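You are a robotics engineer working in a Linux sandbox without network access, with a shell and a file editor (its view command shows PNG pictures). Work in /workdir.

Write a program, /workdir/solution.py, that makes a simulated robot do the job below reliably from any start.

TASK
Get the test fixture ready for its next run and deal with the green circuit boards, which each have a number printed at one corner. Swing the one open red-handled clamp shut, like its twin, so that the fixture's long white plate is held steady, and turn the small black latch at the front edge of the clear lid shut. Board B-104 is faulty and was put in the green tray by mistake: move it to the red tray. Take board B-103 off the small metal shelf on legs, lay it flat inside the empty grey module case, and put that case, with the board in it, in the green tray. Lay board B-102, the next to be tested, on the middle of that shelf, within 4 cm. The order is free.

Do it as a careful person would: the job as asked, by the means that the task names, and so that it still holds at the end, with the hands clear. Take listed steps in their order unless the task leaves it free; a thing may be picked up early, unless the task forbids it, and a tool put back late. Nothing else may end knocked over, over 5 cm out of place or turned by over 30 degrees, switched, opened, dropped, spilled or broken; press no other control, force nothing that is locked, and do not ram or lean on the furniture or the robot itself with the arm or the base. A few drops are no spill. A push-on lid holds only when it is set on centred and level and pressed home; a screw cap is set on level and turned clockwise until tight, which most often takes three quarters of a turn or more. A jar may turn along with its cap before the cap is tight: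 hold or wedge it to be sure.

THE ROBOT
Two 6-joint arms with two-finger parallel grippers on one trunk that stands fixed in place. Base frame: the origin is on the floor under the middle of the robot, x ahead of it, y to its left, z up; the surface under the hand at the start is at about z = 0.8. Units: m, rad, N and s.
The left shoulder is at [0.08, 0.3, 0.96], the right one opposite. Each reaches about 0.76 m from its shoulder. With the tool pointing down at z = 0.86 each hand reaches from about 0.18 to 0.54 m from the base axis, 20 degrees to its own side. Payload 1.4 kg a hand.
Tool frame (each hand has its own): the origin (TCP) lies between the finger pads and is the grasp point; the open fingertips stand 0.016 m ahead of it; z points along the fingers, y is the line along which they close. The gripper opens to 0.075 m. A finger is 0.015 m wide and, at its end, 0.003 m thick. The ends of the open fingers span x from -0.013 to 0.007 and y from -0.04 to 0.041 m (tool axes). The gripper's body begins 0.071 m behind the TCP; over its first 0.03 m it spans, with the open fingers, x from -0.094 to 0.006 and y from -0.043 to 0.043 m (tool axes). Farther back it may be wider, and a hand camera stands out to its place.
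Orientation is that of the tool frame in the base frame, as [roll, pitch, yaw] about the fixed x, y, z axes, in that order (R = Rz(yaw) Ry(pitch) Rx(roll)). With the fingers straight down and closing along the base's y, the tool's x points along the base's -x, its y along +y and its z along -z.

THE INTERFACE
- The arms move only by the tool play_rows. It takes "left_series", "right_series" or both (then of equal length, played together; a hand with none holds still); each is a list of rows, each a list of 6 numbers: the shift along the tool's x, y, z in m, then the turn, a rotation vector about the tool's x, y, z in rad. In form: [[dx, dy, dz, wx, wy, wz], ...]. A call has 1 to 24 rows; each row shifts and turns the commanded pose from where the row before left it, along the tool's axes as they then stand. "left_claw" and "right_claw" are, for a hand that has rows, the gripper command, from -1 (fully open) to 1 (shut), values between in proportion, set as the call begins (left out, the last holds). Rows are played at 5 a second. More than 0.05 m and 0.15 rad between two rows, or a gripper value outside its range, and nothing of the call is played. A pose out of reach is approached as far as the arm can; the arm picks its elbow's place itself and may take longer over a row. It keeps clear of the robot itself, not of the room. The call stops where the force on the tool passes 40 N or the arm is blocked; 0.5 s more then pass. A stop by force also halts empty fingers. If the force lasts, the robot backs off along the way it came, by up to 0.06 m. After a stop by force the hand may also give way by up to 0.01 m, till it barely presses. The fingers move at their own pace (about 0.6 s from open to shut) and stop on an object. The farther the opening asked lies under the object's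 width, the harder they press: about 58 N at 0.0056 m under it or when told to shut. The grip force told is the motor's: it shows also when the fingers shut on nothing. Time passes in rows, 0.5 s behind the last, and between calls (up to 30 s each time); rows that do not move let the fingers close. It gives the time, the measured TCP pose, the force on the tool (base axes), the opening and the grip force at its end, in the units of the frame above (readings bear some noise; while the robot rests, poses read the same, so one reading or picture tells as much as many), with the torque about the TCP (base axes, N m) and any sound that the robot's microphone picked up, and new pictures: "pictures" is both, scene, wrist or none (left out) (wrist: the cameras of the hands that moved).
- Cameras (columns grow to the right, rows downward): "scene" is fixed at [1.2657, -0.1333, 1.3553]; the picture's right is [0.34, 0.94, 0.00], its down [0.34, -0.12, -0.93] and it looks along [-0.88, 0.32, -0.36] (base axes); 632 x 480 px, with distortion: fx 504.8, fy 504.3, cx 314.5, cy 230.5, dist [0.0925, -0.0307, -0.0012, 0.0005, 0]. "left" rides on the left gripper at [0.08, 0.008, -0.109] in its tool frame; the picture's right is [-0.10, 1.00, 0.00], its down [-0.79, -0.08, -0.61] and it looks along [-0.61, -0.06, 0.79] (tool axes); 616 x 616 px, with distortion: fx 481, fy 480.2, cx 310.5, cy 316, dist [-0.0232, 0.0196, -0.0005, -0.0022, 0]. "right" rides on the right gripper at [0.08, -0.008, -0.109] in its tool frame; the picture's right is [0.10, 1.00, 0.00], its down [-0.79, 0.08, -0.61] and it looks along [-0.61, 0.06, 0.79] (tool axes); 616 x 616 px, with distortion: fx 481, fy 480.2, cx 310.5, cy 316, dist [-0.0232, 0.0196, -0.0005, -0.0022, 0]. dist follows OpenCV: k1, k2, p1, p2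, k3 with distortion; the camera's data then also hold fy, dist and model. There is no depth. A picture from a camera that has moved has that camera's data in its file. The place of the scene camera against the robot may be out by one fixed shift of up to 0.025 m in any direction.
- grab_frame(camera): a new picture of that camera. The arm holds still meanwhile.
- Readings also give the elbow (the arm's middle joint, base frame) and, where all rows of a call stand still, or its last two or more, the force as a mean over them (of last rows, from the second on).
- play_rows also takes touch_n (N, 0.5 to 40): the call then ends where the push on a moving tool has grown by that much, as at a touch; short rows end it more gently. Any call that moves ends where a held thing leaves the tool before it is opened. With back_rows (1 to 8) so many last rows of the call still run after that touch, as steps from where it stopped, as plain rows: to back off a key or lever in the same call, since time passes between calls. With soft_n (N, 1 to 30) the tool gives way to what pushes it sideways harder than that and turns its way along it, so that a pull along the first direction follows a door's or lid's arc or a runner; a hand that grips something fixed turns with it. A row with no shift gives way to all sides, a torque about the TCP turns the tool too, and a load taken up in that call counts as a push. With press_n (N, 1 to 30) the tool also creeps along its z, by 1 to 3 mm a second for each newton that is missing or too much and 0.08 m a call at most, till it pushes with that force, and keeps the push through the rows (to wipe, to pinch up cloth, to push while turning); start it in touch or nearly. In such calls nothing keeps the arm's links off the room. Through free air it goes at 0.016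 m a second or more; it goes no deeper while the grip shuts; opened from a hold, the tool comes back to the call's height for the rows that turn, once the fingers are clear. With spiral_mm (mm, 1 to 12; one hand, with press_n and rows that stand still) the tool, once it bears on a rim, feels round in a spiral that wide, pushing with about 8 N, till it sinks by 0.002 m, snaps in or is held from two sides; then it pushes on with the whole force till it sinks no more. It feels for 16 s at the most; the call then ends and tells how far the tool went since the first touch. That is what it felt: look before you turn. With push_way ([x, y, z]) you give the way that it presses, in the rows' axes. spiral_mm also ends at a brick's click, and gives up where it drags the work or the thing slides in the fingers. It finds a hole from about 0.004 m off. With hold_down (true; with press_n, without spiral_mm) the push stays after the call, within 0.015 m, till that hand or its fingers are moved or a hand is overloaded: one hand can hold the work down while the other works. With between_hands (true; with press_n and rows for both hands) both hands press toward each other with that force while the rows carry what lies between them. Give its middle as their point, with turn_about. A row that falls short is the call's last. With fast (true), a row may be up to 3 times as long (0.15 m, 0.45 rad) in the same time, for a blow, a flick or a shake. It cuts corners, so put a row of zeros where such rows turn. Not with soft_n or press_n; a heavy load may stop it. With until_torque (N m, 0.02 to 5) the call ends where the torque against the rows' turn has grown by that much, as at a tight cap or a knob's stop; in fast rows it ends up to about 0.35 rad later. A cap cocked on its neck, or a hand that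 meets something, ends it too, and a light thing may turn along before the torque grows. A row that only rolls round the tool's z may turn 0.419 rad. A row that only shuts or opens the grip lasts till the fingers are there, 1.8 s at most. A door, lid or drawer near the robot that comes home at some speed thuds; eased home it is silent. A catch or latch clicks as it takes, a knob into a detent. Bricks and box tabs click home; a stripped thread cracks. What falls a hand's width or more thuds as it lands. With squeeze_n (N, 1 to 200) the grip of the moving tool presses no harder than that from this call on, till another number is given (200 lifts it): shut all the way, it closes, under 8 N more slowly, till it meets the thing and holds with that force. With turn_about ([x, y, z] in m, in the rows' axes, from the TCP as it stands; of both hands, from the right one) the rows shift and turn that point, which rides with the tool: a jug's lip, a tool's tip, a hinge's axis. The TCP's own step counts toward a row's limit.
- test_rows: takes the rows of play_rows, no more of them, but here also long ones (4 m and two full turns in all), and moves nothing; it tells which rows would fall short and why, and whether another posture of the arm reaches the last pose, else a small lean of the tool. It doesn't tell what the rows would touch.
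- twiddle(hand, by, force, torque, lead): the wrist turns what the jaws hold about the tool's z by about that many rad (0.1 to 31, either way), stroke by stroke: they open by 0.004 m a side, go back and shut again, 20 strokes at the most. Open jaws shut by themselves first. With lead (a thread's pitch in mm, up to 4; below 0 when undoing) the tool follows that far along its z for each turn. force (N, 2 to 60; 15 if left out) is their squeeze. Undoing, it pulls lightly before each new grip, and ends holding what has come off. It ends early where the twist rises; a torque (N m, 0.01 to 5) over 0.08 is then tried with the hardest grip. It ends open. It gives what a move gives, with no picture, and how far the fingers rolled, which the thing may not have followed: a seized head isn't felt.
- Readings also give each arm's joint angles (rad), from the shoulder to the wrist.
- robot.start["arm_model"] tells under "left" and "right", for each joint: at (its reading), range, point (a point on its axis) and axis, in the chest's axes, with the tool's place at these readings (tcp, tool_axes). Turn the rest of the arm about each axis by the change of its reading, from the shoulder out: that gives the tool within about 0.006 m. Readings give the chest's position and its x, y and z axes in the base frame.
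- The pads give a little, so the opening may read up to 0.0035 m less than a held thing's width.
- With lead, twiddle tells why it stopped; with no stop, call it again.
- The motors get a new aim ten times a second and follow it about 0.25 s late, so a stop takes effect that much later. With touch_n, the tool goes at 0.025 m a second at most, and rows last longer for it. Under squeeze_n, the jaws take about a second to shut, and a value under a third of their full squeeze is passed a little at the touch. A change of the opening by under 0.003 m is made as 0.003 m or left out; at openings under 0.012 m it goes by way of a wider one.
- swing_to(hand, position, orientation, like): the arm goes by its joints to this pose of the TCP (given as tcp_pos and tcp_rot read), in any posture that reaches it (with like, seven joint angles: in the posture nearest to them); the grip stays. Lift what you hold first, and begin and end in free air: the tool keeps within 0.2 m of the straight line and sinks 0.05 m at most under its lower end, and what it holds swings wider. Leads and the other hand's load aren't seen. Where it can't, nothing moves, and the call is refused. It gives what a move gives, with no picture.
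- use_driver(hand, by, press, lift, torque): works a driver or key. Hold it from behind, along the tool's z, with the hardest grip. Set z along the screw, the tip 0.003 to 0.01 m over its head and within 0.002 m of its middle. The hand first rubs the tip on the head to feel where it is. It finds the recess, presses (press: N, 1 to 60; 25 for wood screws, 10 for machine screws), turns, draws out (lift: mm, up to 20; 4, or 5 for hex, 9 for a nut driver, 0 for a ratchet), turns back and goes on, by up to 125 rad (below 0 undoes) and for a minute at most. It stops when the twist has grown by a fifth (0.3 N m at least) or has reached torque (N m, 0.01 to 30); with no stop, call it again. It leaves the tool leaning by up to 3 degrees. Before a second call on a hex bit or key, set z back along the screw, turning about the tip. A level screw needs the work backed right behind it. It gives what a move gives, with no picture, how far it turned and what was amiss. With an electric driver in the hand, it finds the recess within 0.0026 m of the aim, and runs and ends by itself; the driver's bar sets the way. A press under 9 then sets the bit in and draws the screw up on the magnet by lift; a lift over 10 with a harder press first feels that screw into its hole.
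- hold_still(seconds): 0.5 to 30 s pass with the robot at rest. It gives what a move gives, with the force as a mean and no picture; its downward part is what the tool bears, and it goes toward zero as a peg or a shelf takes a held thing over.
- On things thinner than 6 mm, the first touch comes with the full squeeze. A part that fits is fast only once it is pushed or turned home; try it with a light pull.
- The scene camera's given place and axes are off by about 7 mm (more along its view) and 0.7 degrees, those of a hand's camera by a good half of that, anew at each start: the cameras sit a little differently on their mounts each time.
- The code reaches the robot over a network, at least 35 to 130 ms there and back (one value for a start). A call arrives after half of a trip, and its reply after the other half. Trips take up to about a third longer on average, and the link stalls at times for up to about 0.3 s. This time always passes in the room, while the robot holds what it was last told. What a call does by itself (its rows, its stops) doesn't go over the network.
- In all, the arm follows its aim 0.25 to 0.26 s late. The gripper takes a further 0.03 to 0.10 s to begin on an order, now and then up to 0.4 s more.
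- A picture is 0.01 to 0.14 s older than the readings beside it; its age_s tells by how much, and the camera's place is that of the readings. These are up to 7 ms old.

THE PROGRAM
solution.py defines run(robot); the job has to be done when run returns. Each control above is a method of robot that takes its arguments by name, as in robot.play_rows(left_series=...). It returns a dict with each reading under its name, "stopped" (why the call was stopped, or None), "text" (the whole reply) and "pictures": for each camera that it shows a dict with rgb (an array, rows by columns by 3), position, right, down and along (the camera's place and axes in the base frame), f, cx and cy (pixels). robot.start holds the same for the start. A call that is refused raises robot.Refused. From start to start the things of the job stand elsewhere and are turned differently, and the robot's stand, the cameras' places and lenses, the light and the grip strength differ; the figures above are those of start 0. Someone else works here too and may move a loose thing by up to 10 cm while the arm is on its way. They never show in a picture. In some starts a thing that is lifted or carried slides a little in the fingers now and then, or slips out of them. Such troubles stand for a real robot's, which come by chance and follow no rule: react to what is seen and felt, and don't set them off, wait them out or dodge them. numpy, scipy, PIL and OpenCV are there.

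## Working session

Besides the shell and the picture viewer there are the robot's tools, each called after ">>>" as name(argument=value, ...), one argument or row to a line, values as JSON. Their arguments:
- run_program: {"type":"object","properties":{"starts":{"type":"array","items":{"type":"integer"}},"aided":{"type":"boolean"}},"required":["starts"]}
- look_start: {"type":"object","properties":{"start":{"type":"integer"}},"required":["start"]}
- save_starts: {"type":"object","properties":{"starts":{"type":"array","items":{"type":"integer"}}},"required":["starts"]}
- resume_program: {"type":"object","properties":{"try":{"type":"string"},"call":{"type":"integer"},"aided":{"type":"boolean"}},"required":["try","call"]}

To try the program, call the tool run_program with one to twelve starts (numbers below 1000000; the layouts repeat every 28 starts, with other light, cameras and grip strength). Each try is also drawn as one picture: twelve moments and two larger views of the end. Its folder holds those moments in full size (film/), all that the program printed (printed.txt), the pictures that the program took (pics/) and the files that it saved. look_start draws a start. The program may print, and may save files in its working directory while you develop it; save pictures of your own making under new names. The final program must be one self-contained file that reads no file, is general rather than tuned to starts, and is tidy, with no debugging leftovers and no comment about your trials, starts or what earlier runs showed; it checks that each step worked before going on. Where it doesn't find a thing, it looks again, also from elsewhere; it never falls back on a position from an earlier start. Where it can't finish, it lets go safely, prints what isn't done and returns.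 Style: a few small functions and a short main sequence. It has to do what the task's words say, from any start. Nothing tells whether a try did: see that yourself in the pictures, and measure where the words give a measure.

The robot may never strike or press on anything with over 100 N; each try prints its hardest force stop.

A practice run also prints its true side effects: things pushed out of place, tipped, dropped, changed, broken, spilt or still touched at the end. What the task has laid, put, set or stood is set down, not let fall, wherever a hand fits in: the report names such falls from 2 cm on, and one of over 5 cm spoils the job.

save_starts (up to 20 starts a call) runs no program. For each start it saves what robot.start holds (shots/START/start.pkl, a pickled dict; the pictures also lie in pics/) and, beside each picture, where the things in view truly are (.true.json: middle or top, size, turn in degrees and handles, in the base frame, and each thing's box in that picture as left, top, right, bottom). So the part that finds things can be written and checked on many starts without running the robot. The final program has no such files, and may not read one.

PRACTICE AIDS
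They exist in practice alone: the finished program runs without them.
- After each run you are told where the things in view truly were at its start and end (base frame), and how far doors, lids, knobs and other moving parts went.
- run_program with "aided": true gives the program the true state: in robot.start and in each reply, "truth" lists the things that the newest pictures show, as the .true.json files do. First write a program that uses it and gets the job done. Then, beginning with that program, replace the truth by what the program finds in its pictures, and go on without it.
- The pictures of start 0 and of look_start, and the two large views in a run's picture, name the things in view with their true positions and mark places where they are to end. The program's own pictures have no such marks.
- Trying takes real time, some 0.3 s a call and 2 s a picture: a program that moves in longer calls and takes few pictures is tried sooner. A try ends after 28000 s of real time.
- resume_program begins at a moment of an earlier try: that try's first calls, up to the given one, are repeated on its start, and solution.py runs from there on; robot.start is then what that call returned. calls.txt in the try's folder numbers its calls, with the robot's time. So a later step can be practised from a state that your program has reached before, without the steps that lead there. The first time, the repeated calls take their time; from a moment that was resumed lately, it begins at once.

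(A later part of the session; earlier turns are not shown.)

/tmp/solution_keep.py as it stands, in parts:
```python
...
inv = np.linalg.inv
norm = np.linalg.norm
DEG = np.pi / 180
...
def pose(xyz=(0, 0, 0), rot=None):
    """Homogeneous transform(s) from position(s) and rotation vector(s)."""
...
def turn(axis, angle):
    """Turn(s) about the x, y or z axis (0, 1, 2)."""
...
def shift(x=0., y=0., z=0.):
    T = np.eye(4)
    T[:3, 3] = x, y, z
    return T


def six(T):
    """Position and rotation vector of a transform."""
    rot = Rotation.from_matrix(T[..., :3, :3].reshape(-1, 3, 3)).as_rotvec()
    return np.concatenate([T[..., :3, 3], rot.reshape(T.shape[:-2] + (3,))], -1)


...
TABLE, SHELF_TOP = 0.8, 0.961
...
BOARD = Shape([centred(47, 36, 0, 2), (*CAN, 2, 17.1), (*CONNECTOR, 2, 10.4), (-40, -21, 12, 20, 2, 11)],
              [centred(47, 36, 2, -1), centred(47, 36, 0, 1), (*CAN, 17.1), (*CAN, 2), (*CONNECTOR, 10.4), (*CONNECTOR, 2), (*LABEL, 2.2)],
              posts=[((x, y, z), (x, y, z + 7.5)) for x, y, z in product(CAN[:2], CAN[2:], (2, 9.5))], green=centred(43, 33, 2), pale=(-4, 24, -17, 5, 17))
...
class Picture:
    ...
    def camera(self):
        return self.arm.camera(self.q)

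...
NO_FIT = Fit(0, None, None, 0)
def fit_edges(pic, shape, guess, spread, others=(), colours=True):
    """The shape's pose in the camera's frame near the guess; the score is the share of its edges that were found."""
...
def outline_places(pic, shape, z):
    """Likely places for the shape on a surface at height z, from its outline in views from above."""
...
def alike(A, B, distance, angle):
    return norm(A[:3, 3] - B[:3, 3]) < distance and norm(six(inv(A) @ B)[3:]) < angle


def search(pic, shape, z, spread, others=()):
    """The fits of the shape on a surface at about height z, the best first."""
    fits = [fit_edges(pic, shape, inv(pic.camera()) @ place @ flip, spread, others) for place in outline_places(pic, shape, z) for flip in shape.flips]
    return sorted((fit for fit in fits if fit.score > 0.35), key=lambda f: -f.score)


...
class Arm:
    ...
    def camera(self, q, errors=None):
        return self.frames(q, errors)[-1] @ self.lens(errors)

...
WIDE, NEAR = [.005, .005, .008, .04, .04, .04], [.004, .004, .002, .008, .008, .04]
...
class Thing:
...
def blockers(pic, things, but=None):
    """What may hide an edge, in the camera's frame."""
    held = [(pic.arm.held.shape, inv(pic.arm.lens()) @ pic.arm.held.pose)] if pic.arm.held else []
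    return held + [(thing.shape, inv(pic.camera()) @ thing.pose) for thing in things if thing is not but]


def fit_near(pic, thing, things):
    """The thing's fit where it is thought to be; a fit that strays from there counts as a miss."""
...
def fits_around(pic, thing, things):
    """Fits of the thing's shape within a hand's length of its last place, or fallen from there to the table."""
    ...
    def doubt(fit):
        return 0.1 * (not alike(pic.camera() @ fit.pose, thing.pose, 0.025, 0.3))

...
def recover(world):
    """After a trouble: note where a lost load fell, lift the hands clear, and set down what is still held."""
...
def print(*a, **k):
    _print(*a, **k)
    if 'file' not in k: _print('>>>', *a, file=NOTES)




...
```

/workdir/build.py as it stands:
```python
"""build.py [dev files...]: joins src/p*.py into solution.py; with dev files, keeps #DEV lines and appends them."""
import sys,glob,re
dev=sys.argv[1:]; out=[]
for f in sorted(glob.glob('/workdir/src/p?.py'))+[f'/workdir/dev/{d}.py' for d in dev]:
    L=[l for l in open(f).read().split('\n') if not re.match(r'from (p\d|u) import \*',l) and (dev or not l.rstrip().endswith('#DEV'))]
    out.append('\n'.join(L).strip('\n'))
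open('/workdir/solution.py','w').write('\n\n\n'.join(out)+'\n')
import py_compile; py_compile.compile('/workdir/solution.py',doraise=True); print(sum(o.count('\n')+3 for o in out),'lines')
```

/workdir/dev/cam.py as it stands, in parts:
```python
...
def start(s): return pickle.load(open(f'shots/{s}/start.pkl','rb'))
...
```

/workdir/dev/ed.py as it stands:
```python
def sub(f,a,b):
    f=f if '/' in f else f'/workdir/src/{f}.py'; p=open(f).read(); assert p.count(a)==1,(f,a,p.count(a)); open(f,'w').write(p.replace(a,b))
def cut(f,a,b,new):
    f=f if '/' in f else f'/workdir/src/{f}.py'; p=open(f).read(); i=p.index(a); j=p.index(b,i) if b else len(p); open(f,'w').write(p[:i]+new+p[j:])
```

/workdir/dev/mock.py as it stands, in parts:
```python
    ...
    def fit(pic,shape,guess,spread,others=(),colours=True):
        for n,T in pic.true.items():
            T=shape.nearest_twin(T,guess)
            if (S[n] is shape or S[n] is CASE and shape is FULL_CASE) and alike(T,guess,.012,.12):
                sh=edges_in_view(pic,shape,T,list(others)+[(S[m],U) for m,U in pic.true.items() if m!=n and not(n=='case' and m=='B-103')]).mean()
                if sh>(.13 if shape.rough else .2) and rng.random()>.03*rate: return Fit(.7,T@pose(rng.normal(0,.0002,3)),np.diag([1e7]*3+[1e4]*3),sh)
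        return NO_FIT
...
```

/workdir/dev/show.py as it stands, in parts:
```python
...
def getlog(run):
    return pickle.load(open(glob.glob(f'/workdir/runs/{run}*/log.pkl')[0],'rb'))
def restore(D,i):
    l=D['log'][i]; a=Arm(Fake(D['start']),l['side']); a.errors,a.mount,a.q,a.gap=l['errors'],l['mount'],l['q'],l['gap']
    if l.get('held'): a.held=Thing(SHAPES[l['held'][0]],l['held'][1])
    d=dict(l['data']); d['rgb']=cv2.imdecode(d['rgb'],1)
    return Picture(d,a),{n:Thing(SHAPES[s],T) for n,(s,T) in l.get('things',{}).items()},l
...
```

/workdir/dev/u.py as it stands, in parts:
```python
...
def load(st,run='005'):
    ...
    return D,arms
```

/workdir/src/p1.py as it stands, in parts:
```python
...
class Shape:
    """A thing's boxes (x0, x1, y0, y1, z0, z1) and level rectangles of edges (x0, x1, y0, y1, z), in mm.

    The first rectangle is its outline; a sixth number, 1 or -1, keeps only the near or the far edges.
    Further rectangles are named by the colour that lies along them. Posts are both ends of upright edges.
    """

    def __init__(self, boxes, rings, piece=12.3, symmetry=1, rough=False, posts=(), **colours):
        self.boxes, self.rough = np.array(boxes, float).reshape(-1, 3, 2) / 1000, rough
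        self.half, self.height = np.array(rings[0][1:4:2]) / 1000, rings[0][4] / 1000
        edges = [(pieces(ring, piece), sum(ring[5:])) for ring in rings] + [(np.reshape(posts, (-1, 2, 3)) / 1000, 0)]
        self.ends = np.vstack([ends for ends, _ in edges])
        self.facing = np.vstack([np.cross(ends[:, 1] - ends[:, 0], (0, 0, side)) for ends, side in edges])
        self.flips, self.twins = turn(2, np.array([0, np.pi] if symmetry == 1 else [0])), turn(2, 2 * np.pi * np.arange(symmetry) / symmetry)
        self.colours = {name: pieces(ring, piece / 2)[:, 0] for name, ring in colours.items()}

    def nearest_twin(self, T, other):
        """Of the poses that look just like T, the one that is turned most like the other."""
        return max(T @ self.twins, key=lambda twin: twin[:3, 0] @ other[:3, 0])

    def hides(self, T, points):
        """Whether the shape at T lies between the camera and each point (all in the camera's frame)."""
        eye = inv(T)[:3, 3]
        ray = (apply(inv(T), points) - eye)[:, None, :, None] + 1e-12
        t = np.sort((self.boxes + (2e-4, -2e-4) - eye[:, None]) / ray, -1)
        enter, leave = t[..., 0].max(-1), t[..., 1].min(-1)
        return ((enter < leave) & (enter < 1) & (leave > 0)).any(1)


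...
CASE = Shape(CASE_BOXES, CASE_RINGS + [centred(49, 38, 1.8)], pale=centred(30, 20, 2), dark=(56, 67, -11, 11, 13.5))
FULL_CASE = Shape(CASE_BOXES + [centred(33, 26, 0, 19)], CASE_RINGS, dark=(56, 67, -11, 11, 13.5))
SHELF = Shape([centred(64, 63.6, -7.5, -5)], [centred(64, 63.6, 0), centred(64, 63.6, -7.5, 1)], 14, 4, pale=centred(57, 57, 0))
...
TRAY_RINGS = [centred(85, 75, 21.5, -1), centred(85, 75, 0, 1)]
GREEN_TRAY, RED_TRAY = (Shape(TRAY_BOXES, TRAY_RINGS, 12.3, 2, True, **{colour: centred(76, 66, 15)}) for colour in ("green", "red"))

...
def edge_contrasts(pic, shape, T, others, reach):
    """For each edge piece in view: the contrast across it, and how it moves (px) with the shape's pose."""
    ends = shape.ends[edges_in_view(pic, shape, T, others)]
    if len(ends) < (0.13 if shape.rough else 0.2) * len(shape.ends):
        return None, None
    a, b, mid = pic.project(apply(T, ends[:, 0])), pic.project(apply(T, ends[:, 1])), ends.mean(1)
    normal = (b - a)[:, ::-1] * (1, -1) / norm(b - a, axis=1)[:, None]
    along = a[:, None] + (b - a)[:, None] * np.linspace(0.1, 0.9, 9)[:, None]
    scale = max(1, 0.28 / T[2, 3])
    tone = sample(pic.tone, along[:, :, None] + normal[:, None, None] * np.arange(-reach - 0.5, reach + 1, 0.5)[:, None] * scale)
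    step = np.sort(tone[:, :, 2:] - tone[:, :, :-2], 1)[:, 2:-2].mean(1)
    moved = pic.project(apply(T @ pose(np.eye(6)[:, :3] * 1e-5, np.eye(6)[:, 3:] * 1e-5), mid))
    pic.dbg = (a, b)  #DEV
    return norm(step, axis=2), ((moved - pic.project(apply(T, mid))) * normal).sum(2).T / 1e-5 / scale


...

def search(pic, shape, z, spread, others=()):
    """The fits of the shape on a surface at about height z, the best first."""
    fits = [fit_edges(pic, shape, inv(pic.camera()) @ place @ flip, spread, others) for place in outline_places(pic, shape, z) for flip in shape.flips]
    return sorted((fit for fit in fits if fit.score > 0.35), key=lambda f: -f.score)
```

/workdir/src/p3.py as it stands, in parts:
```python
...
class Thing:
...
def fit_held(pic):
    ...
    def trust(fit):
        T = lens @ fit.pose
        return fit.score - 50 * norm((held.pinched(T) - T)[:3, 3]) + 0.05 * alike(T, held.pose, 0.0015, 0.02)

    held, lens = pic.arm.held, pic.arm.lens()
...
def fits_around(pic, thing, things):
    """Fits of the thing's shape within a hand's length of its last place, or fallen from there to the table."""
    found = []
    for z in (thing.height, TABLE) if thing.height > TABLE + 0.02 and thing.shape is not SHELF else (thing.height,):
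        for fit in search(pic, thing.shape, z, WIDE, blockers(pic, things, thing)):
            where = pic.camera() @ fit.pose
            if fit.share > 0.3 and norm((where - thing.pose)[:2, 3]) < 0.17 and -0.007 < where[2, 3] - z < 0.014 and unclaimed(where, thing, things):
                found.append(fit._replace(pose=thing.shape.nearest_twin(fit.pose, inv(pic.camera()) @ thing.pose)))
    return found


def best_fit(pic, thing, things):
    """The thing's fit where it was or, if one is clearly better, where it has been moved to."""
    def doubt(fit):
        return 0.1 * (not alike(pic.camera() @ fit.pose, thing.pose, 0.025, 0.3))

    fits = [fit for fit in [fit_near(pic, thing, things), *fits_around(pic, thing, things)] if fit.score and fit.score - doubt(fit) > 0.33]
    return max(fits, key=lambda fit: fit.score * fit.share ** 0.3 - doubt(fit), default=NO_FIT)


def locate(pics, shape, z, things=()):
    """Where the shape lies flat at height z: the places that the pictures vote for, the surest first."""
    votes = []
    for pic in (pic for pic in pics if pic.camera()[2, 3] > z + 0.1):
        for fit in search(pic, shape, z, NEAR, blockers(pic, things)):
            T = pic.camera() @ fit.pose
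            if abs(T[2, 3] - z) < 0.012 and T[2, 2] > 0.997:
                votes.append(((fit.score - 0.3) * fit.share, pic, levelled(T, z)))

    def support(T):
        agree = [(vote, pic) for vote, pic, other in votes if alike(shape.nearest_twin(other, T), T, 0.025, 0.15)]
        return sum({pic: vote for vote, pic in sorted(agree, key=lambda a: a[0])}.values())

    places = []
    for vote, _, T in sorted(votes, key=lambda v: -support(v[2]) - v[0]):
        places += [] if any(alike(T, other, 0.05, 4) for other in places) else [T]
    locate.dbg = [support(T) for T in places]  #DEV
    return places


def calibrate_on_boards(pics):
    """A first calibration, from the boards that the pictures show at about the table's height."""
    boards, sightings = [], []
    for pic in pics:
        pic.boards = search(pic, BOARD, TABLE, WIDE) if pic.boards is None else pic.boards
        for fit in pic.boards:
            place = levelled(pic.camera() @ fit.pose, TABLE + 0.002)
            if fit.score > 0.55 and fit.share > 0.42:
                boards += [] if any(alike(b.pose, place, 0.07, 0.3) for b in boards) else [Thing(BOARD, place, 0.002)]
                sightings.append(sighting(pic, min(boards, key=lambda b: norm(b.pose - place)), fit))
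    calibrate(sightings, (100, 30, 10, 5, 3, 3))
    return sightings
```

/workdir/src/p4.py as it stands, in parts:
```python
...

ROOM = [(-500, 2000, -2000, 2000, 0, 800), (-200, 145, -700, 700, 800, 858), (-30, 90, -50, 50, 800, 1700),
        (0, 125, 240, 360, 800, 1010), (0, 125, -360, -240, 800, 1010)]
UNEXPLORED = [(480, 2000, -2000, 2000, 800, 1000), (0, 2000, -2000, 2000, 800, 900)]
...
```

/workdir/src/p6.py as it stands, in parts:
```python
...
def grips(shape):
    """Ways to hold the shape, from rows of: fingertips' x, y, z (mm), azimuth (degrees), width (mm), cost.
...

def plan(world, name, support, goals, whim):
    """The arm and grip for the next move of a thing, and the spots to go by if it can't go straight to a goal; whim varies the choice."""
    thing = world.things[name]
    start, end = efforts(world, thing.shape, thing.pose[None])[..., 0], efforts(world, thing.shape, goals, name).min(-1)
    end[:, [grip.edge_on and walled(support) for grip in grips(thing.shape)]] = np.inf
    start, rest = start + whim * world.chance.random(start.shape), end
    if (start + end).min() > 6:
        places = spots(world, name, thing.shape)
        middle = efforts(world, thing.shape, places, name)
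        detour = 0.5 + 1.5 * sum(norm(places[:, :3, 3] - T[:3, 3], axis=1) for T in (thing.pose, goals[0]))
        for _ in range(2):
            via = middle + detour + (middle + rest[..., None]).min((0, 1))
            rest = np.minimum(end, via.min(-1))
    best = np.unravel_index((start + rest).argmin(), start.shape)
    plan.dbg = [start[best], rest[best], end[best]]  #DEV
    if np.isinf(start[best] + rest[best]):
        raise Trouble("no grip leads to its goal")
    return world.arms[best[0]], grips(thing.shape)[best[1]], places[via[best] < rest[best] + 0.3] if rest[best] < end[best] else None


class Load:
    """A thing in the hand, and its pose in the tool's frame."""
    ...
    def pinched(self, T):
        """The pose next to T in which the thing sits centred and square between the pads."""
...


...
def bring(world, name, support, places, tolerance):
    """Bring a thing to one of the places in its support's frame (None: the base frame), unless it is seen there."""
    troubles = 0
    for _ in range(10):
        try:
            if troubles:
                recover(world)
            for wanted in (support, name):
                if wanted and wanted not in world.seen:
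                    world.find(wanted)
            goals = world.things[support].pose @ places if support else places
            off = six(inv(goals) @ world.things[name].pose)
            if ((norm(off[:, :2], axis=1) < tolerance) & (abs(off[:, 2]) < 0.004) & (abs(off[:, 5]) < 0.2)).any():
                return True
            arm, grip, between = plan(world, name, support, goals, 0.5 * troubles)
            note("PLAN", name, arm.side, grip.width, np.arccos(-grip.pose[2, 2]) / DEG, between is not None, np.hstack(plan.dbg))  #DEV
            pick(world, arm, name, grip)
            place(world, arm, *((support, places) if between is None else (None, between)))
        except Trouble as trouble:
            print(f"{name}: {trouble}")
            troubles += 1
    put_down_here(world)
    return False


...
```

```bash
cd /workdir; cat > dev/t54.py <<'E'
"""held bench: candidates cached"""
from show import *
from p6 import *
import p3
from multiprocessing import Pool
cv2.setNumThreads(1)
def cands(pic):
    held, lens = pic.arm.held, pic.arm.lens()
    across = np.abs(held.pose[1, :3])
    spread = np.r_[0.004 - 0.0036 * across, 0.005 + 0.06 * across]
    slides = [(0, 0, 0, 0.3), (0, 0, 0, 1), *product((-0.005, 0.003), (0.003, 0.011), (-0.12, 0.12), [1]), (0, 0.006, 0, 1), (0, 0.013, 0, 1)]
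    fits = [fit_edges(pic, held.shape, inv(lens) @ pose((x, 0, z), (0, swivel, 0)) @ held.pinched(held.pose), width * spread, colours=False) for x, z, swivel, width in slides]
    return [(f.score,f.share,lens@f.pose,norm((held.pinched(lens@f.pose)-lens@f.pose)[:3,3])) for f in fits if f.pose is not None]
def job(run):
    D=getlog(run); L=D['log']; out=[]; rng=np.random.default_rng(1)
    for i,l in enumerate(L):
        if not l.get('held'): continue
        j=i
        while L[j+1].get('held'): j+=1
        first=not L[i-1].get('held')
        if not first and i!=j: continue
        pic,things,l=restore(D,i); a=pic.arm; G=L[j]['held'][1]; sh=a.held.shape
        grip=min((g for g in grips(sh) if abs(g.width-a.gap)<.005),key=lambda g:norm(six(G@g.pose)*(1,1,1,.05,.05,.05)),default=None)
        if grip is None or grip.edge_on: continue
        for kind,P in [('still',inv(grip.pose) if first else G),('small',shift(rng.normal(0,.002),0,-rng.uniform(.002,.005))@turn(1,rng.normal(0,.02))@G),('big',shift(rng.normal(0,.004),0,-rng.uniform(.006,.012))@turn(1,rng.normal(0,.05))@G)]:
            a.held=Load('x',sh,P,grip)
            out.append((run,i,kind,round(grip.width*1000),G,a.held.pose,cands(pic)))
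    return out
if __name__=='__main__':
    runs=[r.split('/')[-1] for r in sorted(glob.glob('/workdir/runs/01[78]_*'))]
    pickle.dump(sum(Pool(2).map(job,runs,1),[]),open('/tmp/held.pkl','wb'))
E
cat > dev/t55.py <<'E'
from u import *
R=pickle.load(open('/tmp/held.pkl','rb'))
def ev(name,trust,show=False):
    res={}
    for run,i,kind,w,G,P,C in R:
        C=[c for c in C if c[0]>.35]
        T=max(C,key=lambda c:trust(c,P))[2] if C else P
        e=norm((T-G)[:3,3])*1000
        res.setdefault((kind,w),[]).append(e)
        if show and e>3 and kind=='still': print(run,i,w,round(e,1),[(round(c[0],2),round(c[1],2),round(norm((c[2]-G)[:3,3])*1000,1)) for c in C])
    print(name,' '.join(f"{k[0][:3]}{k[1]}:{(np.array(v)>3).sum()}/{len(v)}" for k,v in sorted(res.items())))
base=lambda c,P:c[0]-50*c[3]+.05*alike(c[2],P,.0015,.02)
ev('base',base,True)
for kp,kr,ks in product((0,4,8,12),(0,.5,1),(0,.5)):
    ev(f'{kp} {kr} {ks}',lambda c,P:c[0]-50*c[3]-kp*norm((c[2]-P)[:3,3])-kr*norm(six(inv(P)@c[2])[3:])+ks*c[1])
E
time ./py dev/t54.py; ./py dev/t55.py
```

```text
017_start28 51 3 17.8 [(np.float64(0.52), 0.25, np.float64(0.3)), (np.float64(0.57), 0.25, np.float64(0.4)), (np.float64(0.57), 0.25, np.float64(0.1)), (np.float64(0.51), 0.23, np.float64(5.3)), (np.float64(0.35), 0.28, np.float64(13.8)), (np.float64(0.55), 0.33, np.float64(20.0)), (np.float64(0.57), 0.25, np.float64(0.3)), (np.float64(0.54), 0.26, np.float64(2.0)), (np.float64(0.55), 0.26, np.float64(2.4)), (np.float64(0.54), 0.32, np.float64(19.9)), (np.float64(0.55), 0.26, np.float64(2.2)), (np.float64(0.61), 0.29, np.float64(17.8))]
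017_start36 71 26 3.2 []
017_start41 22 26 3.0 []
base big3:0/14 big26:10/14 big46:1/64 big58:0/8 sma3:0/14 sma26:9/14 sma46:1/64 sma58:0/8 sti3:1/14 sti26:2/14 sti46:0/64 sti58:0/8
0 0 0 big3:0/14 big26:10/14 big46:1/64 big58:0/8 sma3:0/14 sma26:9/14 sma46:1/64 sma58:0/8 sti3:2/14 sti26:2/14 sti46:1/64 sti58:0/8
0 0 0.5 big3:0/14 big26:10/14 big46:1/64 big58:0/8 sma3:0/14 sma26:9/14 sma46:1/64 sma58:0/8 sti3:2/14 sti26:2/14 sti46:1/64 sti58:0/8
0 0.5 0 big3:0/14 big26:10/14 big46:1/64 big58:0/8 sma3:0/14 sma26:9/14 sma46:0/64 sma58:0/8 sti3:0/14 sti26:2/14 sti46:0/64 sti58:0/8
0 0.5 0.5 big3:0/14 big26:10/14 big46:0/64 big58:0/8 sma3:0/14 sma26:9/14 sma46:0/64 sma58:0/8 sti3:0/14 sti26:2/14 sti46:0/64 sti58:0/8
0 1 0 big3:0/14 big26:10/14 big46:0/64 big58:0/8 sma3:0/14 sma26:9/14 sma46:0/64 sma58:0/8 sti3:0/14 sti26:2/14 sti46:0/64 sti58:0/8
0 1 0.5 big3:0/14 big26:11/14 big46:0/64 big58:0/8 sma3:0/14 sma26:9/14 sma46:0/64 sma58:0/8 sti3:0/14 sti26:2/14 sti46:0/64 sti58:0/8
4 0 0 big3:1/14 big26:10/14 big46:1/64 big58:0/8 sma3:0/14 sma26:9/14 sma46:0/64 sma58:0/8 sti3:0/14 sti26:2/14 sti46:0/64 sti58:0/8
4 0 0.5 big3:0/14 big26:10/14 big46:1/64 big58:0/8 sma3:0/14 sma26:9/14 sma46:0/64 sma58:0/8 sti3:0/14 sti26:2/14 sti46:0/64 sti58:0/8
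4 0.5 0 big3:0/14 big26:10/14 big46:0/64 big58:0/8 sma3:0/14 sma26:9/14 sma46:0/64 sma58:0/8 sti3:0/14 sti26:2/14 sti46:0/64 sti58:0/8
4 0.5 0.5 big3:0/14 big26:10/14 big46:0/64 big58:0/8 sma3:0/14 sma26:9/14 sma46:0/64 sma58:0/8 sti3:0/14 sti26:2/14 sti46:0/64 sti58:0/8
4 1 0 big3:0/14 big26:10/14 big46:0/64 big58:0/8 sma3:0/14 sma26:9/14 sma46:0/64 sma58:0/8 sti3:0/14 sti26:2/14 sti46:0/64 sti58:0/8
4 1 0.5 big3:0/14 big26:10/14 big46:0/64 big58:0/8 sma3:0/14 sma26:9/14 sma46:0/64 sma58:0/8 sti3:0/14 sti26:2/14 sti46:0/64 sti58:0/8
8 0 0 big3:3/14 big26:10/14 big46:1/64 big58:0/8 sma3:0/14 sma26:9/14 sma46:0/64 sma58:0/8 sti3:0/14 sti26:2/14 sti46:0/64 sti58:0/8
8 0 0.5 big3:3/14 big26:10/14 big46:1/64 big58:0/8 sma3:0/14 sma26:9/14 sma46:0/64 sma58:0/8 sti3:0/14 sti26:2/14 sti46:0/64 sti58:0/8
8 0.5 0 big3:3/14 big26:10/14 big46:0/64 big58:0/8 sma3:0/14 sma26:9/14 sma46:0/64 sma58:0/8 sti3:0/14 sti26:2/14 sti46:0/64 sti58:0/8
8 0.5 0.5 big3:3/14 big26:10/14 big46:0/64 big58:0/8 sma3:0/14 sma26:9/14 sma46:0/64 sma58:0/8 sti3:0/14 sti26:2/14 sti46:0/64 sti58:0/8
8 1 0 big3:2/14 big26:10/14 big46:0/64 big58:0/8 sma3:0/14 sma26:9/14 sma46:0/64 sma58:0/8 sti3:0/14 sti26:2/14 sti46:0/64 sti58:0/8
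8 1 0.5 big3:2/14 big26:10/14 big46:0/64 big58:0/8 sma3:0/14 sma26:9/14 sma46:0/64 sma58:0/8 sti3:0/14 sti26:2/14 sti46:0/64 sti58:0/8
12 0 0 big3:4/14 big26:10/14 big46:1/64 big58:0/8 sma3:0/14 sma26:9/14 sma46:0/64 sma58:0/8 sti3:0/14 sti26:2/14 sti46:0/64 sti58:0/8
12 0 0.5 big3:3/14 big26:10/14 big46:0/64 big58:0/8 sma3:0/14 sma26:9/14 sma46:0/64 sma58:0/8 sti3:0/14 sti26:2/14 sti46:0/64 sti58:0/8
12 0.5 0 big3:4/14 big26:10/14 big46:0/64 big58:0/8 sma3:0/14 sma26:9/14 sma46:0/64 sma58:0/8 sti3:0/14 sti26:2/14 sti46:0/64 sti58:0/8
12 0.5 0.5 big3:3/14 big26:10/14 big46:0/64 big58:0/8 sma3:0/14 sma26:9/14 sma46:0/64 sma58:0/8 sti3:0/14 sti26:2/14 sti46:0/64 sti58:0/8
12 1 0 big3:3/14 big26:10/14 big46:0/64 big58:0/8 sma3:0/14 sma26:9/14 sma46:0/64 sma58:0/8 sti3:0/14 sti26:2/14 sti46:0/64 sti58:0/8
12 1 0.5 big3:3/14 big26:10/14 big46:0/64 big58:0/8 sma3:0/14 sma26:9/14 sma46:0/64 sma58:0/8 sti3:0/14 sti26:2/14 sti46:0/64 sti58:0/8
real	0m45.242s
user	1m28.507s
sys	0m0.512s
```

```bash
cd /workdir; cp -r src src_v4; cat > /tmp/e.py <<'E'
from ed import *
sub('p1','''    Further rectangles are named by the colour that lies along them. Posts are both ends of upright edges.
''','''    Further rectangles are named by the colour that lies along them. Posts are both ends of upright edges.
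    A fit needs the least share of the edges in view.
''')
sub('p1','symmetry=1, rough=False, posts=(), **colours):\n        self.boxes, self.rough = np.array(boxes, float).reshape(-1, 3, 2) / 1000, rough',
 'symmetry=1, rough=False, least=0.2, posts=(), **colours):\n        self.boxes, self.rough, self.least = np.array(boxes, float).reshape(-1, 3, 2) / 1000, rough, least')
sub('p1','CASE_RINGS, dark=(56','CASE_RINGS, least=0.14, dark=(56')
sub('p1','12.3, 2, True, **','12.3, 2, True, 0.11, **')
sub('p1','(0.13 if shape.rough else 0.2) * len','shape.least * len')
sub('p3','''        return fit.score - 50 * norm((held.pinched(T) - T)[:3, 3]) + 0.05 * alike(T, held.pose, 0.0015, 0.02)
''','''        slid, swivelled = norm(six(inv(held.pose) @ T).reshape(2, 3), axis=1)
        return fit.score - 50 * norm((held.pinched(T) - T)[:3, 3]) - 4 * slid - 0.8 * swivelled
''')
sub('p4','''(-200, 145, -700, 700, 800, 858), (-30, 90, -50, 50, 800, 1700),
        (0, 125, 240, 360, 800, 1010), (0, 125, -360, -240, 800, 1010)]''','''(-200, 165, -700, 700, 800, 878), (-30, 107, -67, 67, 800, 1700),
        (0, 139, 230, 370, 800, 1020), (0, 139, -370, -230, 800, 1020)]''')
E
PYTHONPATH=dev python3 /tmp/e.py; ./py dev/t54.py; sed -i 's/^for kp,kr,ks in.*/for kp,kr,ks in [(4,.8,0)]:/' dev/t55.py; ./py dev/t55.py
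cat > dev/t56.py <<'E'
from show import *
from p6 import *
D=getlog('018_start53')
for i in (39,42,45,48,54,56):
    pic,things,l=restore(D,i); tr=l['truth']; tr=tr['things'] if isinstance(tr,dict) else tr
    P=[pose(t['centre'][:2]+[t['centre'][2]-.009],[0,0,t['yaw']*DEG]) for t in tr if t['name']=='circuit board' and t['centre'][2]>.9][0]
    th=things['B-103']; T=list(things.values())
    for name,sp in (('wide',WIDE),('near',NEAR),('mid',[.005,.005,.002,.01,.01,.04])):
        fs=search(pic,BOARD,things['shelf'].pose[2,3],sp,blockers(pic,T,th))
        print(i,name,[(round(f.score,2),((pic.camera()@f.pose-P)[:3,3]*1000).round(1).tolist()) for f in fs[:3]])
E
./py dev/t56.py | sed 's/np.float64//g'
```

```text
017_start28 51 3 17.8 [(np.float64(0.52), 0.25, np.float64(0.3)), (np.float64(0.57), 0.25, np.float64(0.4)), (np.float64(0.57), 0.25, np.float64(0.1)), (np.float64(0.51), 0.23, np.float64(5.3)), (np.float64(0.35), 0.28, np.float64(13.8)), (np.float64(0.55), 0.33, np.float64(20.0)), (np.float64(0.57), 0.25, np.float64(0.3)), (np.float64(0.54), 0.26, np.float64(2.0)), (np.float64(0.55), 0.26, np.float64(2.4)), (np.float64(0.54), 0.32, np.float64(19.9)), (np.float64(0.55), 0.26, np.float64(2.2)), (np.float64(0.61), 0.29, np.float64(17.8))]
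017_start36 71 26 5.4 [(np.float64(0.5), 0.14, np.float64(5.4)), (np.float64(0.47), 0.19, np.float64(12.9))]
017_start41 22 26 3.0 []
base big3:0/14 big26:6/14 big46:1/64 big58:0/8 sma3:0/14 sma26:4/14 sma46:1/64 sma58:0/8 sti3:1/14 sti26:2/14 sti46:0/64 sti58:0/8
4 0.8 0 big3:0/14 big26:6/14 big46:0/64 big58:0/8 sma3:0/14 sma26:4/14 sma46:0/64 sma58:0/8 sti3:0/14 sti26:2/14 sti46:0/64 sti58:0/8
39 wide [((0.54), [14.2, 0.0, -3.3]), ((0.41), [27.9, -14.6, -6.3])]
39 near [((0.53), [10.6, 2.8, -0.7])]
39 mid [((0.53), [10.6, 2.8, -0.7]), ((0.37), [28.0, -14.6, -6.2])]
42 wide [((0.49), [11.2, 0.2, -1.1])]
42 near [((0.49), [10.2, 1.3, -0.0])]
42 mid [((0.49), [10.7, 0.7, -0.6])]
45 wide [((0.52), [10.8, 2.3, -1.2]), ((0.5), [12.0, 0.7, -2.8])]
45 near [((0.48), [8.0, 4.3, 0.3]), ((0.45), [11.3, 1.5, -2.1])]
45 mid [((0.51), [10.5, 2.5, -1.1]), ((0.5), [11.3, 1.4, -2.2])]
48 wide [((0.59), [8.5, 1.6, -1.6]), ((0.59), [8.4, 1.6, -1.5])]
48 near [((0.6), [7.5, 2.1, -0.9]), ((0.59), [8.2, 1.8, -1.4])]
48 mid [((0.59), [8.3, 1.7, -1.4]), ((0.59), [8.3, 1.7, -1.4])]
54 wide []
54 near []
54 mid []
56 wide [((0.64), [7.3, 3.4, 0.3]), ((0.49), [11.4, 1.5, -1.9])]
56 near [((0.63), [7.5, 3.3, 0.2]), ((0.61), [7.7, 3.2, 0.1])]
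56 mid [((0.64), [7.3, 3.4, 0.3]), ((0.63), [7.5, 3.3, 0.2])]
```

```bash
cd /workdir; cat > /tmp/e.py <<'E'
from ed import *
sub('p1','least=0.14','least=0.16')
sub('p1','''def search(pic, shape, z, spread, others=()):''','''def search(pic, shape, z, spreads, others=()):''')
sub('p1','''    fits = [fit_edges(pic, shape, inv(pic.camera()) @ place @ flip, spread, others) for place in outline_places(pic, shape, z) for flip in shape.flips]
''','''    fits = [fit_edges(pic, shape, inv(pic.camera()) @ place @ flip, spread, others)
            for place, flip, spread in product(outline_places(pic, shape, z), shape.flips, spreads)]
''')
sub('p3','search(pic, thing.shape, z, WIDE, blockers','search(pic, thing.shape, z, (NEAR, WIDE), blockers')
sub('p3','search(pic, shape, z, NEAR, blockers','search(pic, shape, z, [NEAR], blockers')
sub('p3','search(pic, BOARD, TABLE, WIDE)','search(pic, BOARD, TABLE, [WIDE])')
sub('p3','''    fits = [fit for fit in [fit_near(pic, thing, things), *fits_around(pic, thing, things)] if fit.score and fit.score - doubt(fit) > 0.33]
    return max(fits, key=lambda fit: fit.score * fit.share ** 0.3 - doubt(fit), default=NO_FIT)
''','''    def merit(fit):
        return fit.score * fit.share ** 0.3 - doubt(fit) - 12 * min(abs((pic.camera() @ fit.pose)[2, 3] - thing.height), 0.004)

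    fits = [fit_near(pic, thing, things), *fits_around(pic, thing, things)]
    return max((fit for fit in fits if fit.score and fit.score - doubt(fit) > 0.33), key=merit, default=NO_FIT)
''')
sub('p6','''def plan(world, name, support, goals, whim):
    """The arm and grip for the next move of a thing, and the spots to go by if it can't go straight to a goal; whim varies the choice."""''',
'''def plan(world, name, support, goals, failed):
    """The arm and grip for the next move of a thing, unlike those that failed, and the spots to go by if it can't go straight to a goal."""''')
sub('p6','''    start, rest = start + whim * world.chance.random(start.shape), end
''','''    for arm, bad in failed:
        start[world.arms.index(arm)] += [0.7 * alike(grip.pose, bad.pose, 0.01, 0.2) + 0.5 * (grip is bad) for grip in grips(thing.shape)]
    rest = end
''')
sub('p6','''    troubles = 0
    for _ in range(10):
        try:
            if troubles:
                recover(world)
''','''    troubled, failed = False, []
    for _ in range(14):
        try:
            if troubled:
                recover(world)
''')
sub('p6','''            arm, grip, between = plan(world, name, support, goals, 0.5 * troubles)
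''','''            arm, grip, between = plan(world, name, support, goals, failed[1:])
            failed.append((arm, grip))
''')
sub('p6','''            place(world, arm, *((support, places) if between is None else (None, between)))
        except Trouble as trouble:
            print(f"{name}: {trouble}")
            troubles += 1
''','''            place(world, arm, *((support, places) if between is None else (None, between)))
            troubled, failed = False, []
        except Trouble as trouble:
            print(f"{name}: {trouble}")
            troubled = True
''')
E
PYTHONPATH=dev python3 /tmp/e.py; cat dev/mock.py
```

```text
"""mock.py seed0 troubles layouts... : runs solution.py (log build not needed) on a kinematic stand-in with truth-based 'vision'"""
import sys,json,pickle,time,io,traceback,subprocess,re,glob,numpy as np
from multiprocessing import Pool
np.set_printoptions(precision=1,suppress=True,linewidth=200)
SRC='\n'.join(l for f in sorted(glob.glob('/workdir/src/p?.py')) for l in open(f).read().split('\n') if not re.match(r'from p\d import',l))
START=pickle.load(open('/workdir/runs/005_start4/log.pkl','rb'))['start']
def job(a):
    st,seed,rate=a; G={}; out=[]; notes=[]; rng=np.random.default_rng(seed*100+st)
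    exec(compile(SRC,'all','exec'),G); globals().update({k:v for k,v in G.items() if not k.startswith('__')}); cv2.setNumThreads(1)
    G.update(note=lambda *a:notes.append(a),report=lambda *a:0,lever_truth=lambda *a:'',print=lambda *a:out.append(' '.join(map(str,a))),LAST={'reply':{'left_wrist_force':np.zeros(3),'right_wrist_force':np.zeros(3)}})
    P={}
    for c in('scene','left','right'):
        for t in json.load(open(f'/workdir/shots/{st}/pics/000_{c}.true.json'))['things']:
            n=t['name']
            if n=='grey module case': P['case']=pose(t['centre'][:2]+[.8],[0,0,(t['yaw']+90)*DEG])@shift(-.0085)
            if n in('pass tray','reject tray'): P['green tray' if n[0]=='p' else 'red tray']=pose(t['centre'][:2]+[.8],[0,0,(t['yaw']+90)*DEG])
            if n=='pick-off shelf': P['shelf']=shift(*t['top'])@shift(y=-.011)
            if n=='circuit board' and (t['foot_top_z'][0]>.9 or t['centre'][0]<.5): z=t['foot_top_z'][0]; P['B-103' if z>.9 else 'B-104' if z>.802 else 'B-102']=pose(t['centre'][:2]+[z],[0,0,t['yaw']*DEG])
    g=P.setdefault('green tray',pose((.4,-.03,.8),(0,0,np.pi))); P.setdefault('B-104',pose((*g[:2,3],.8034),(0,0,np.pi/2))); P.setdefault('shelf',shift(g[0,3]+.19,g[1,3]+.245,.961)); P.setdefault('B-103',P['shelf']@pose((.02,0,0),(0,0,st))); P.setdefault('red tray',pose((g[0,3]-.065,g[1,3]+.435,.8),(0,0,st)))
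    if len(P)<7: return st,'missing '+str(set(P))
    S={'case':CASE,'green tray':GREEN_TRAY,'red tray':RED_TRAY,'shelf':SHELF,'B-102':BOARD,'B-103':BOARD,'B-104':BOARD}; ang={n:d.open for n,d in LEVERS.items()}
    def move(n,T):
        D=T@inv(P[n])
        for m in [m for m in P if m!=n and n not in('B-102','B-103','B-104','shelf') and S[m] in(BOARD,CASE) and norm(P[m][:3,3]-P[n][:3,3])<(.012 if n=='case' else .04)]: P[m]=D@P[m]
        P[n]=T
    def drop(n):
        T=P[n]; z=max([.8]+[z for m,z,r in(('shelf',.961,.06),('red tray',.8034,.05),('green tray',.8034,.05),('case',P['case'][2,3]+.0018,.004)) if m!=n and norm((P[m]-T)[:2,3])<r and T[2,3]>z-.01])
        if T[2,3]-z>.004: out.append(f'(fall {n} {T[2,3]-z:.3f})')
        move(n,levelled(T,z))
    class R:
        start=START; Refused=KeyError; calls=0; held={}; events=0
        def __init__(s): s.a={k:Arm(s,k) for k in('left','right')}; s.cmd={k:a.tool() for k,a in s.a.items()}; s.gap={k:.075 for k in s.a}; s.m={k:a.q for k,a in s.a.items()}
        def play_rows(s,touch_n=None,**k):
            side='left' if 'left_series' in k else 'right'; a=s.a[side]; s.calls+=1; stopped=None; text=''; rows=np.array(k[side+'_series'])
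            assert len(rows)<=24 and norm(rows[:,:3],axis=1).max()<=.05 and norm(rows[:,3:],axis=1).max()<=.15
            if side+'_claw' in k:
                gap=(1-k[side+'_claw'])*.0375
                if gap>0 and side in s.held: drop(s.held.pop(side)[0])
                for n in P if gap==0 else ():
                    for gr in grips(S[n]) if S[n] in(BOARD,CASE) else ():
                        if alike(P[n]@gr.pose,a.tool(),.006,.08): gap=gr.width-.001; s.held[side]=(n,inv(a.tool())@P[n])
                s.gap[side]=gap
            for r in rows:
                s.cmd[side]=s.cmd[side]@pose(r[:3],r[3:]); q=a.solve(s.cmd[side])[0]; b=BACKLASH+FRICTION+FRICTION_PER_M*norm(s.cmd[side][:2,3]-a.base[:2])
                s.m[side]=np.clip(s.m[side],q-b+BACKLASH,q+b-BACKLASH); a.q=np.clip(a.q,s.m[side]-BACKLASH,s.m[side]+BACKLASH)
                if side in s.held:
                    n,H=s.held[side]; move(n,a.tool()@H)
                    if rng.random()<rate*.004 and s.events<3: s.events+=1; out.append(f'(slip {n})'); s.held.pop(side); drop(n); s.gap[side]=0; stopped='left the tool'; s.cmd[side]=a.tool(); break
            for n,d in LEVERS.items():
                x,y,z=apply(inv(P['shelf']@d.frame)@a.tool(),(0,0,.016))
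                if s.gap[side]==0 and abs(z)<.02 and .01<np.hypot(x,y)<.1 and x>-.02 and ang[n]>0:
                    ang[n]=np.clip(np.arctan2(y-.005,x),0,ang[n]); text='click' if ang[n]==0 else ''
            if rng.random()<rate*.012 and s.events<3:
                n=rng.choice([n for n in P if n!='shelf' and n not in[h[0] for h in s.held.values()] and P[n][2,3]<.801 and norm((P[n]-a.tool())[:3,3])>.05]); T=shift(*rng.uniform(-.07,.07,2),0)@P[n]@turn(2,rng.normal(0,.2))
                ob=Obstacles([(P[m],np.c_[S[m].boxes.min((0,2)),S[m].boxes.max((0,2))]) for m in P if norm((P[m]-P[n])[:3,3])>.04]+[(P['shelf'],np.divide(STATION,1000))])
                if ob.distance(apply(T,S[n].ends[:,0])).min()>.01 and T[0,3]>.22: move(n,T); s.events+=1; out.append(f'(moved {n})')
            q=s.m[side]*a.sign+a.zero; return {side+'_joint angles':np.insert(q,2,0),side+'_finger_gap':s.gap[side],'stopped':stopped,'text':text}
        def grab_frame(s,camera): s.calls+=1; return {'pictures':{camera:dict(START['pictures'][camera],rgb=np.full((616,616,3),128,np.uint8))}}
    r=R(); init=Picture.__init__
    def pinit(s,d,arm): init(s,d,arm); a=r.a[arm.side]; s.true={n:inv(a.camera(a.q))@T for n,T in P.items()}
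    def fit(pic,shape,guess,spread,others=(),colours=True):
        for n,T in pic.true.items():
            T=shape.nearest_twin(T,guess)
            if (S[n] is shape or S[n] is CASE and shape is FULL_CASE) and alike(T,guess,.012,.12):
                sh=edges_in_view(pic,shape,T,list(others)+[(S[m],U) for m,U in pic.true.items() if m!=n and not(n=='case' and m=='B-103')]).mean()
                if sh>(.13 if shape.rough else .2) and rng.random()>.03*rate: return Fit(.7,T@pose(rng.normal(0,.0002,3)),np.diag([1e7]*3+[1e4]*3),sh)
        return NO_FIT
    def match(s,pic,slack): return .6,ang[s.name],(pic.true['shelf']@s.design.frame-inv(pic.camera())@s.frame)[:3,3]
    Picture.__init__=pinit; Lever.match=match; Arm.find_fingertips=lambda *a:0
    G.update(fit_edges=fit,outline_places=lambda pic,shape,z:[pic.camera()@T for n,T in pic.true.items() if (S[n] is shape or S[n] is CASE and shape is FULL_CASE) and abs((pic.camera()@T)[2,3]-z)<.02 and 0<T[2,3]<.6])
    t0=time.time()
    try: run(r)
    except Exception: out.append(''.join(traceback.format_exc().split('\n')[-5:])+' @ '+SRC.split('\n')[[f for f in traceback.extract_tb(sys.exc_info()[2]) if f.filename=='all'][-1].lineno-1])
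    ok=[norm((P[a]-P[b])[:3,3])<d for a,b,d in(('B-104','red tray',.04),('B-103','case',.004),('case','green tray',.035),('B-102','shelf',.03))]+[v==0 for v in ang.values()]
    plans=' '.join(f"{n[1][-3:]}:{n[2][0]}{n[3]*1000:.0f}/{n[4]:.0f}{'R' if n[5] else ''}" for n in notes if n[0]=='PLAN')
    plans+=' ease %.1f'%next((n[1] for n in notes if n[0]=='case ease'),0)
    return st,('OK' if all(ok) else f'FAIL {np.int8(ok)}'),r.calls,f'{time.time()-t0:.0f}s',plans,'|'.join(dict.fromkeys(out))[:400]
if __name__=='__main__':
    L=[int(x) for x in sys.argv[3:]] or range(28)
    for res in Pool(2,maxtasksperchild=1).imap(job,[(st,int(sys.argv[1]),float(sys.argv[2])) for st in L]): print(*res,flush=True)
```

```bash
cd /workdir; sed -i 's/if sh>(.13 if shape.rough else .2) and/if sh>shape.least and/' dev/mock.py; time ./py dev/mock.py 1 0 2>&1 | cut -c1-250
```

```text
0 OK 232 16s 104:l46/10 103:l58/40R 103:l46/10 ase:l3/10 102:l58/40 ease 0.7 All done.
1 OK 233 15s 104:l58/40 103:l58/50R 103:l46/20 ase:r26/20 102:l46/50 ease 0.8 All done.
2 OK 235 15s 104:r46/20 103:r58/50R 103:l46/30 ase:r26/20 102:r46/40 ease 0.8 All done.
3 OK 275 17s 104:r46/10 103:r58/40R 103:r46/20 ase:r3/10 102:r46/0R 102:r46/40 ease 0.7 All done.
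4 OK 224 17s 104:l46/10 103:l46/40 ase:l3/10 102:l46/0R 102:l46/40 ease 0.7 All done.
5 OK 231 16s 104:l46/30 103:l46/50R 103:l46/20 ase:r3/20 102:l46/40 ease 0.8 All done.
6 OK 235 15s 104:l46/30 103:l58/40R 103:l46/20 ase:r3/20 102:l58/40 ease 0.8 All done.
7 OK 263 17s 104:r46/30 103:l58/50R 103:r46/10 ase:r3/10 102:r46/10R 102:l46/50 ease 0.8 All done.
8 OK 258 16s 104:l58/40 103:l46/70R 103:l46/50R 103:l46/40 ase:r26/20 102:l46/50 ease 1.1 All done.
9 OK 230 15s 104:l46/20 103:l46/50R 103:l46/10 ase:l3/10 102:l58/40 ease 0.8 All done.
10 OK 263 15s 104:l58/40 103:l46/60R 103:l46/50R 103:l46/30 ase:r26/20 102:l46/50 ease 0.8 All done.
11 OK 260 18s 104:r46/20 103:l46/50R 103:r46/0 ase:r3/0 102:r46/10R 102:l46/50 ease 0.8 All done.
12 OK 207 13s 104:r46/40 103:l46/40 ase:r26/20 102:l58/50 ease 0.7 All done.
13 OK 230 13s 104:r46/20 103:r46/60R 103:r46/40 ase:r26/20 102:r46/40 ease 1.2 All done.
14 OK 249 17s 104:l46/30 103:l46/50R 103:l46/40 ase:l26/20 102:l46/0R 102:l46/40 ease 1.0 All done.
15 OK 200 12s 104:l46/10 103:l46/40 ase:l3/10 102:l58/30 ease 0.7 All done.
16 OK 228 15s 104:l46/10 103:l46/60R 103:l46/40 ase:l3/10 102:l58/40 ease 0.8 All done.
17 OK 233 14s 104:r46/20 103:l46/50R 103:r46/10 ase:r3/10 102:r46/50 ease 0.8 All done.
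18 OK 265 16s 104:l58/40 103:l46/50R 103:r46/20 ase:r3/20 102:r46/10R 102:l46/50 ease 0.9 All done.
19 OK 266 15s 104:r46/40 103:l58/50R 103:l46/20 ase:r3/20 102:l46/10R 102:l46/50 ease 1.0 All done.
20 OK 207 12s 104:r46/20 103:r46/40 ase:r3/0 102:r58/40 ease 0.7 All done.
21 OK 256 16s 104:l46/10 103:l58/40R 103:l46/0 ase:l3/10 102:l46/0R 102:l46/40 ease 0.7 All done.
22 OK 231 15s 104:l46/10 103:l58/40R 103:l46/20 ase:l3/10 102:l46/40 ease 0.8 All done.
23 OK 233 14s 104:r46/10 103:r58/40R 103:r46/20 ase:r3/10 102:r58/40 ease 0.7 All done.
24 OK 262 17s 104:r46/20 103:l58/50R 103:l46/30 ase:r26/10 102:r46/10R 102:l46/50 ease 0.8 All done.
25 OK 235 15s 104:r46/30 103:l46/60R 103:l46/40 ase:r26/10 102:l46/50 ease 0.7 All done.
26 OK 233 12s 104:r46/40 103:l46/50R 103:r46/20 ase:r3/20 102:l46/50 ease 0.9 All done.
27 OK 207 13s 104:l46/10 103:l46/40 ase:l3/10 102:l58/40 ease 0.7 All done.
real	3m34.100s
user	6m43.167s
sys	0m18.507s
```

```bash
cd /workdir; python3 build.py log
```

```text
1376 lines
```

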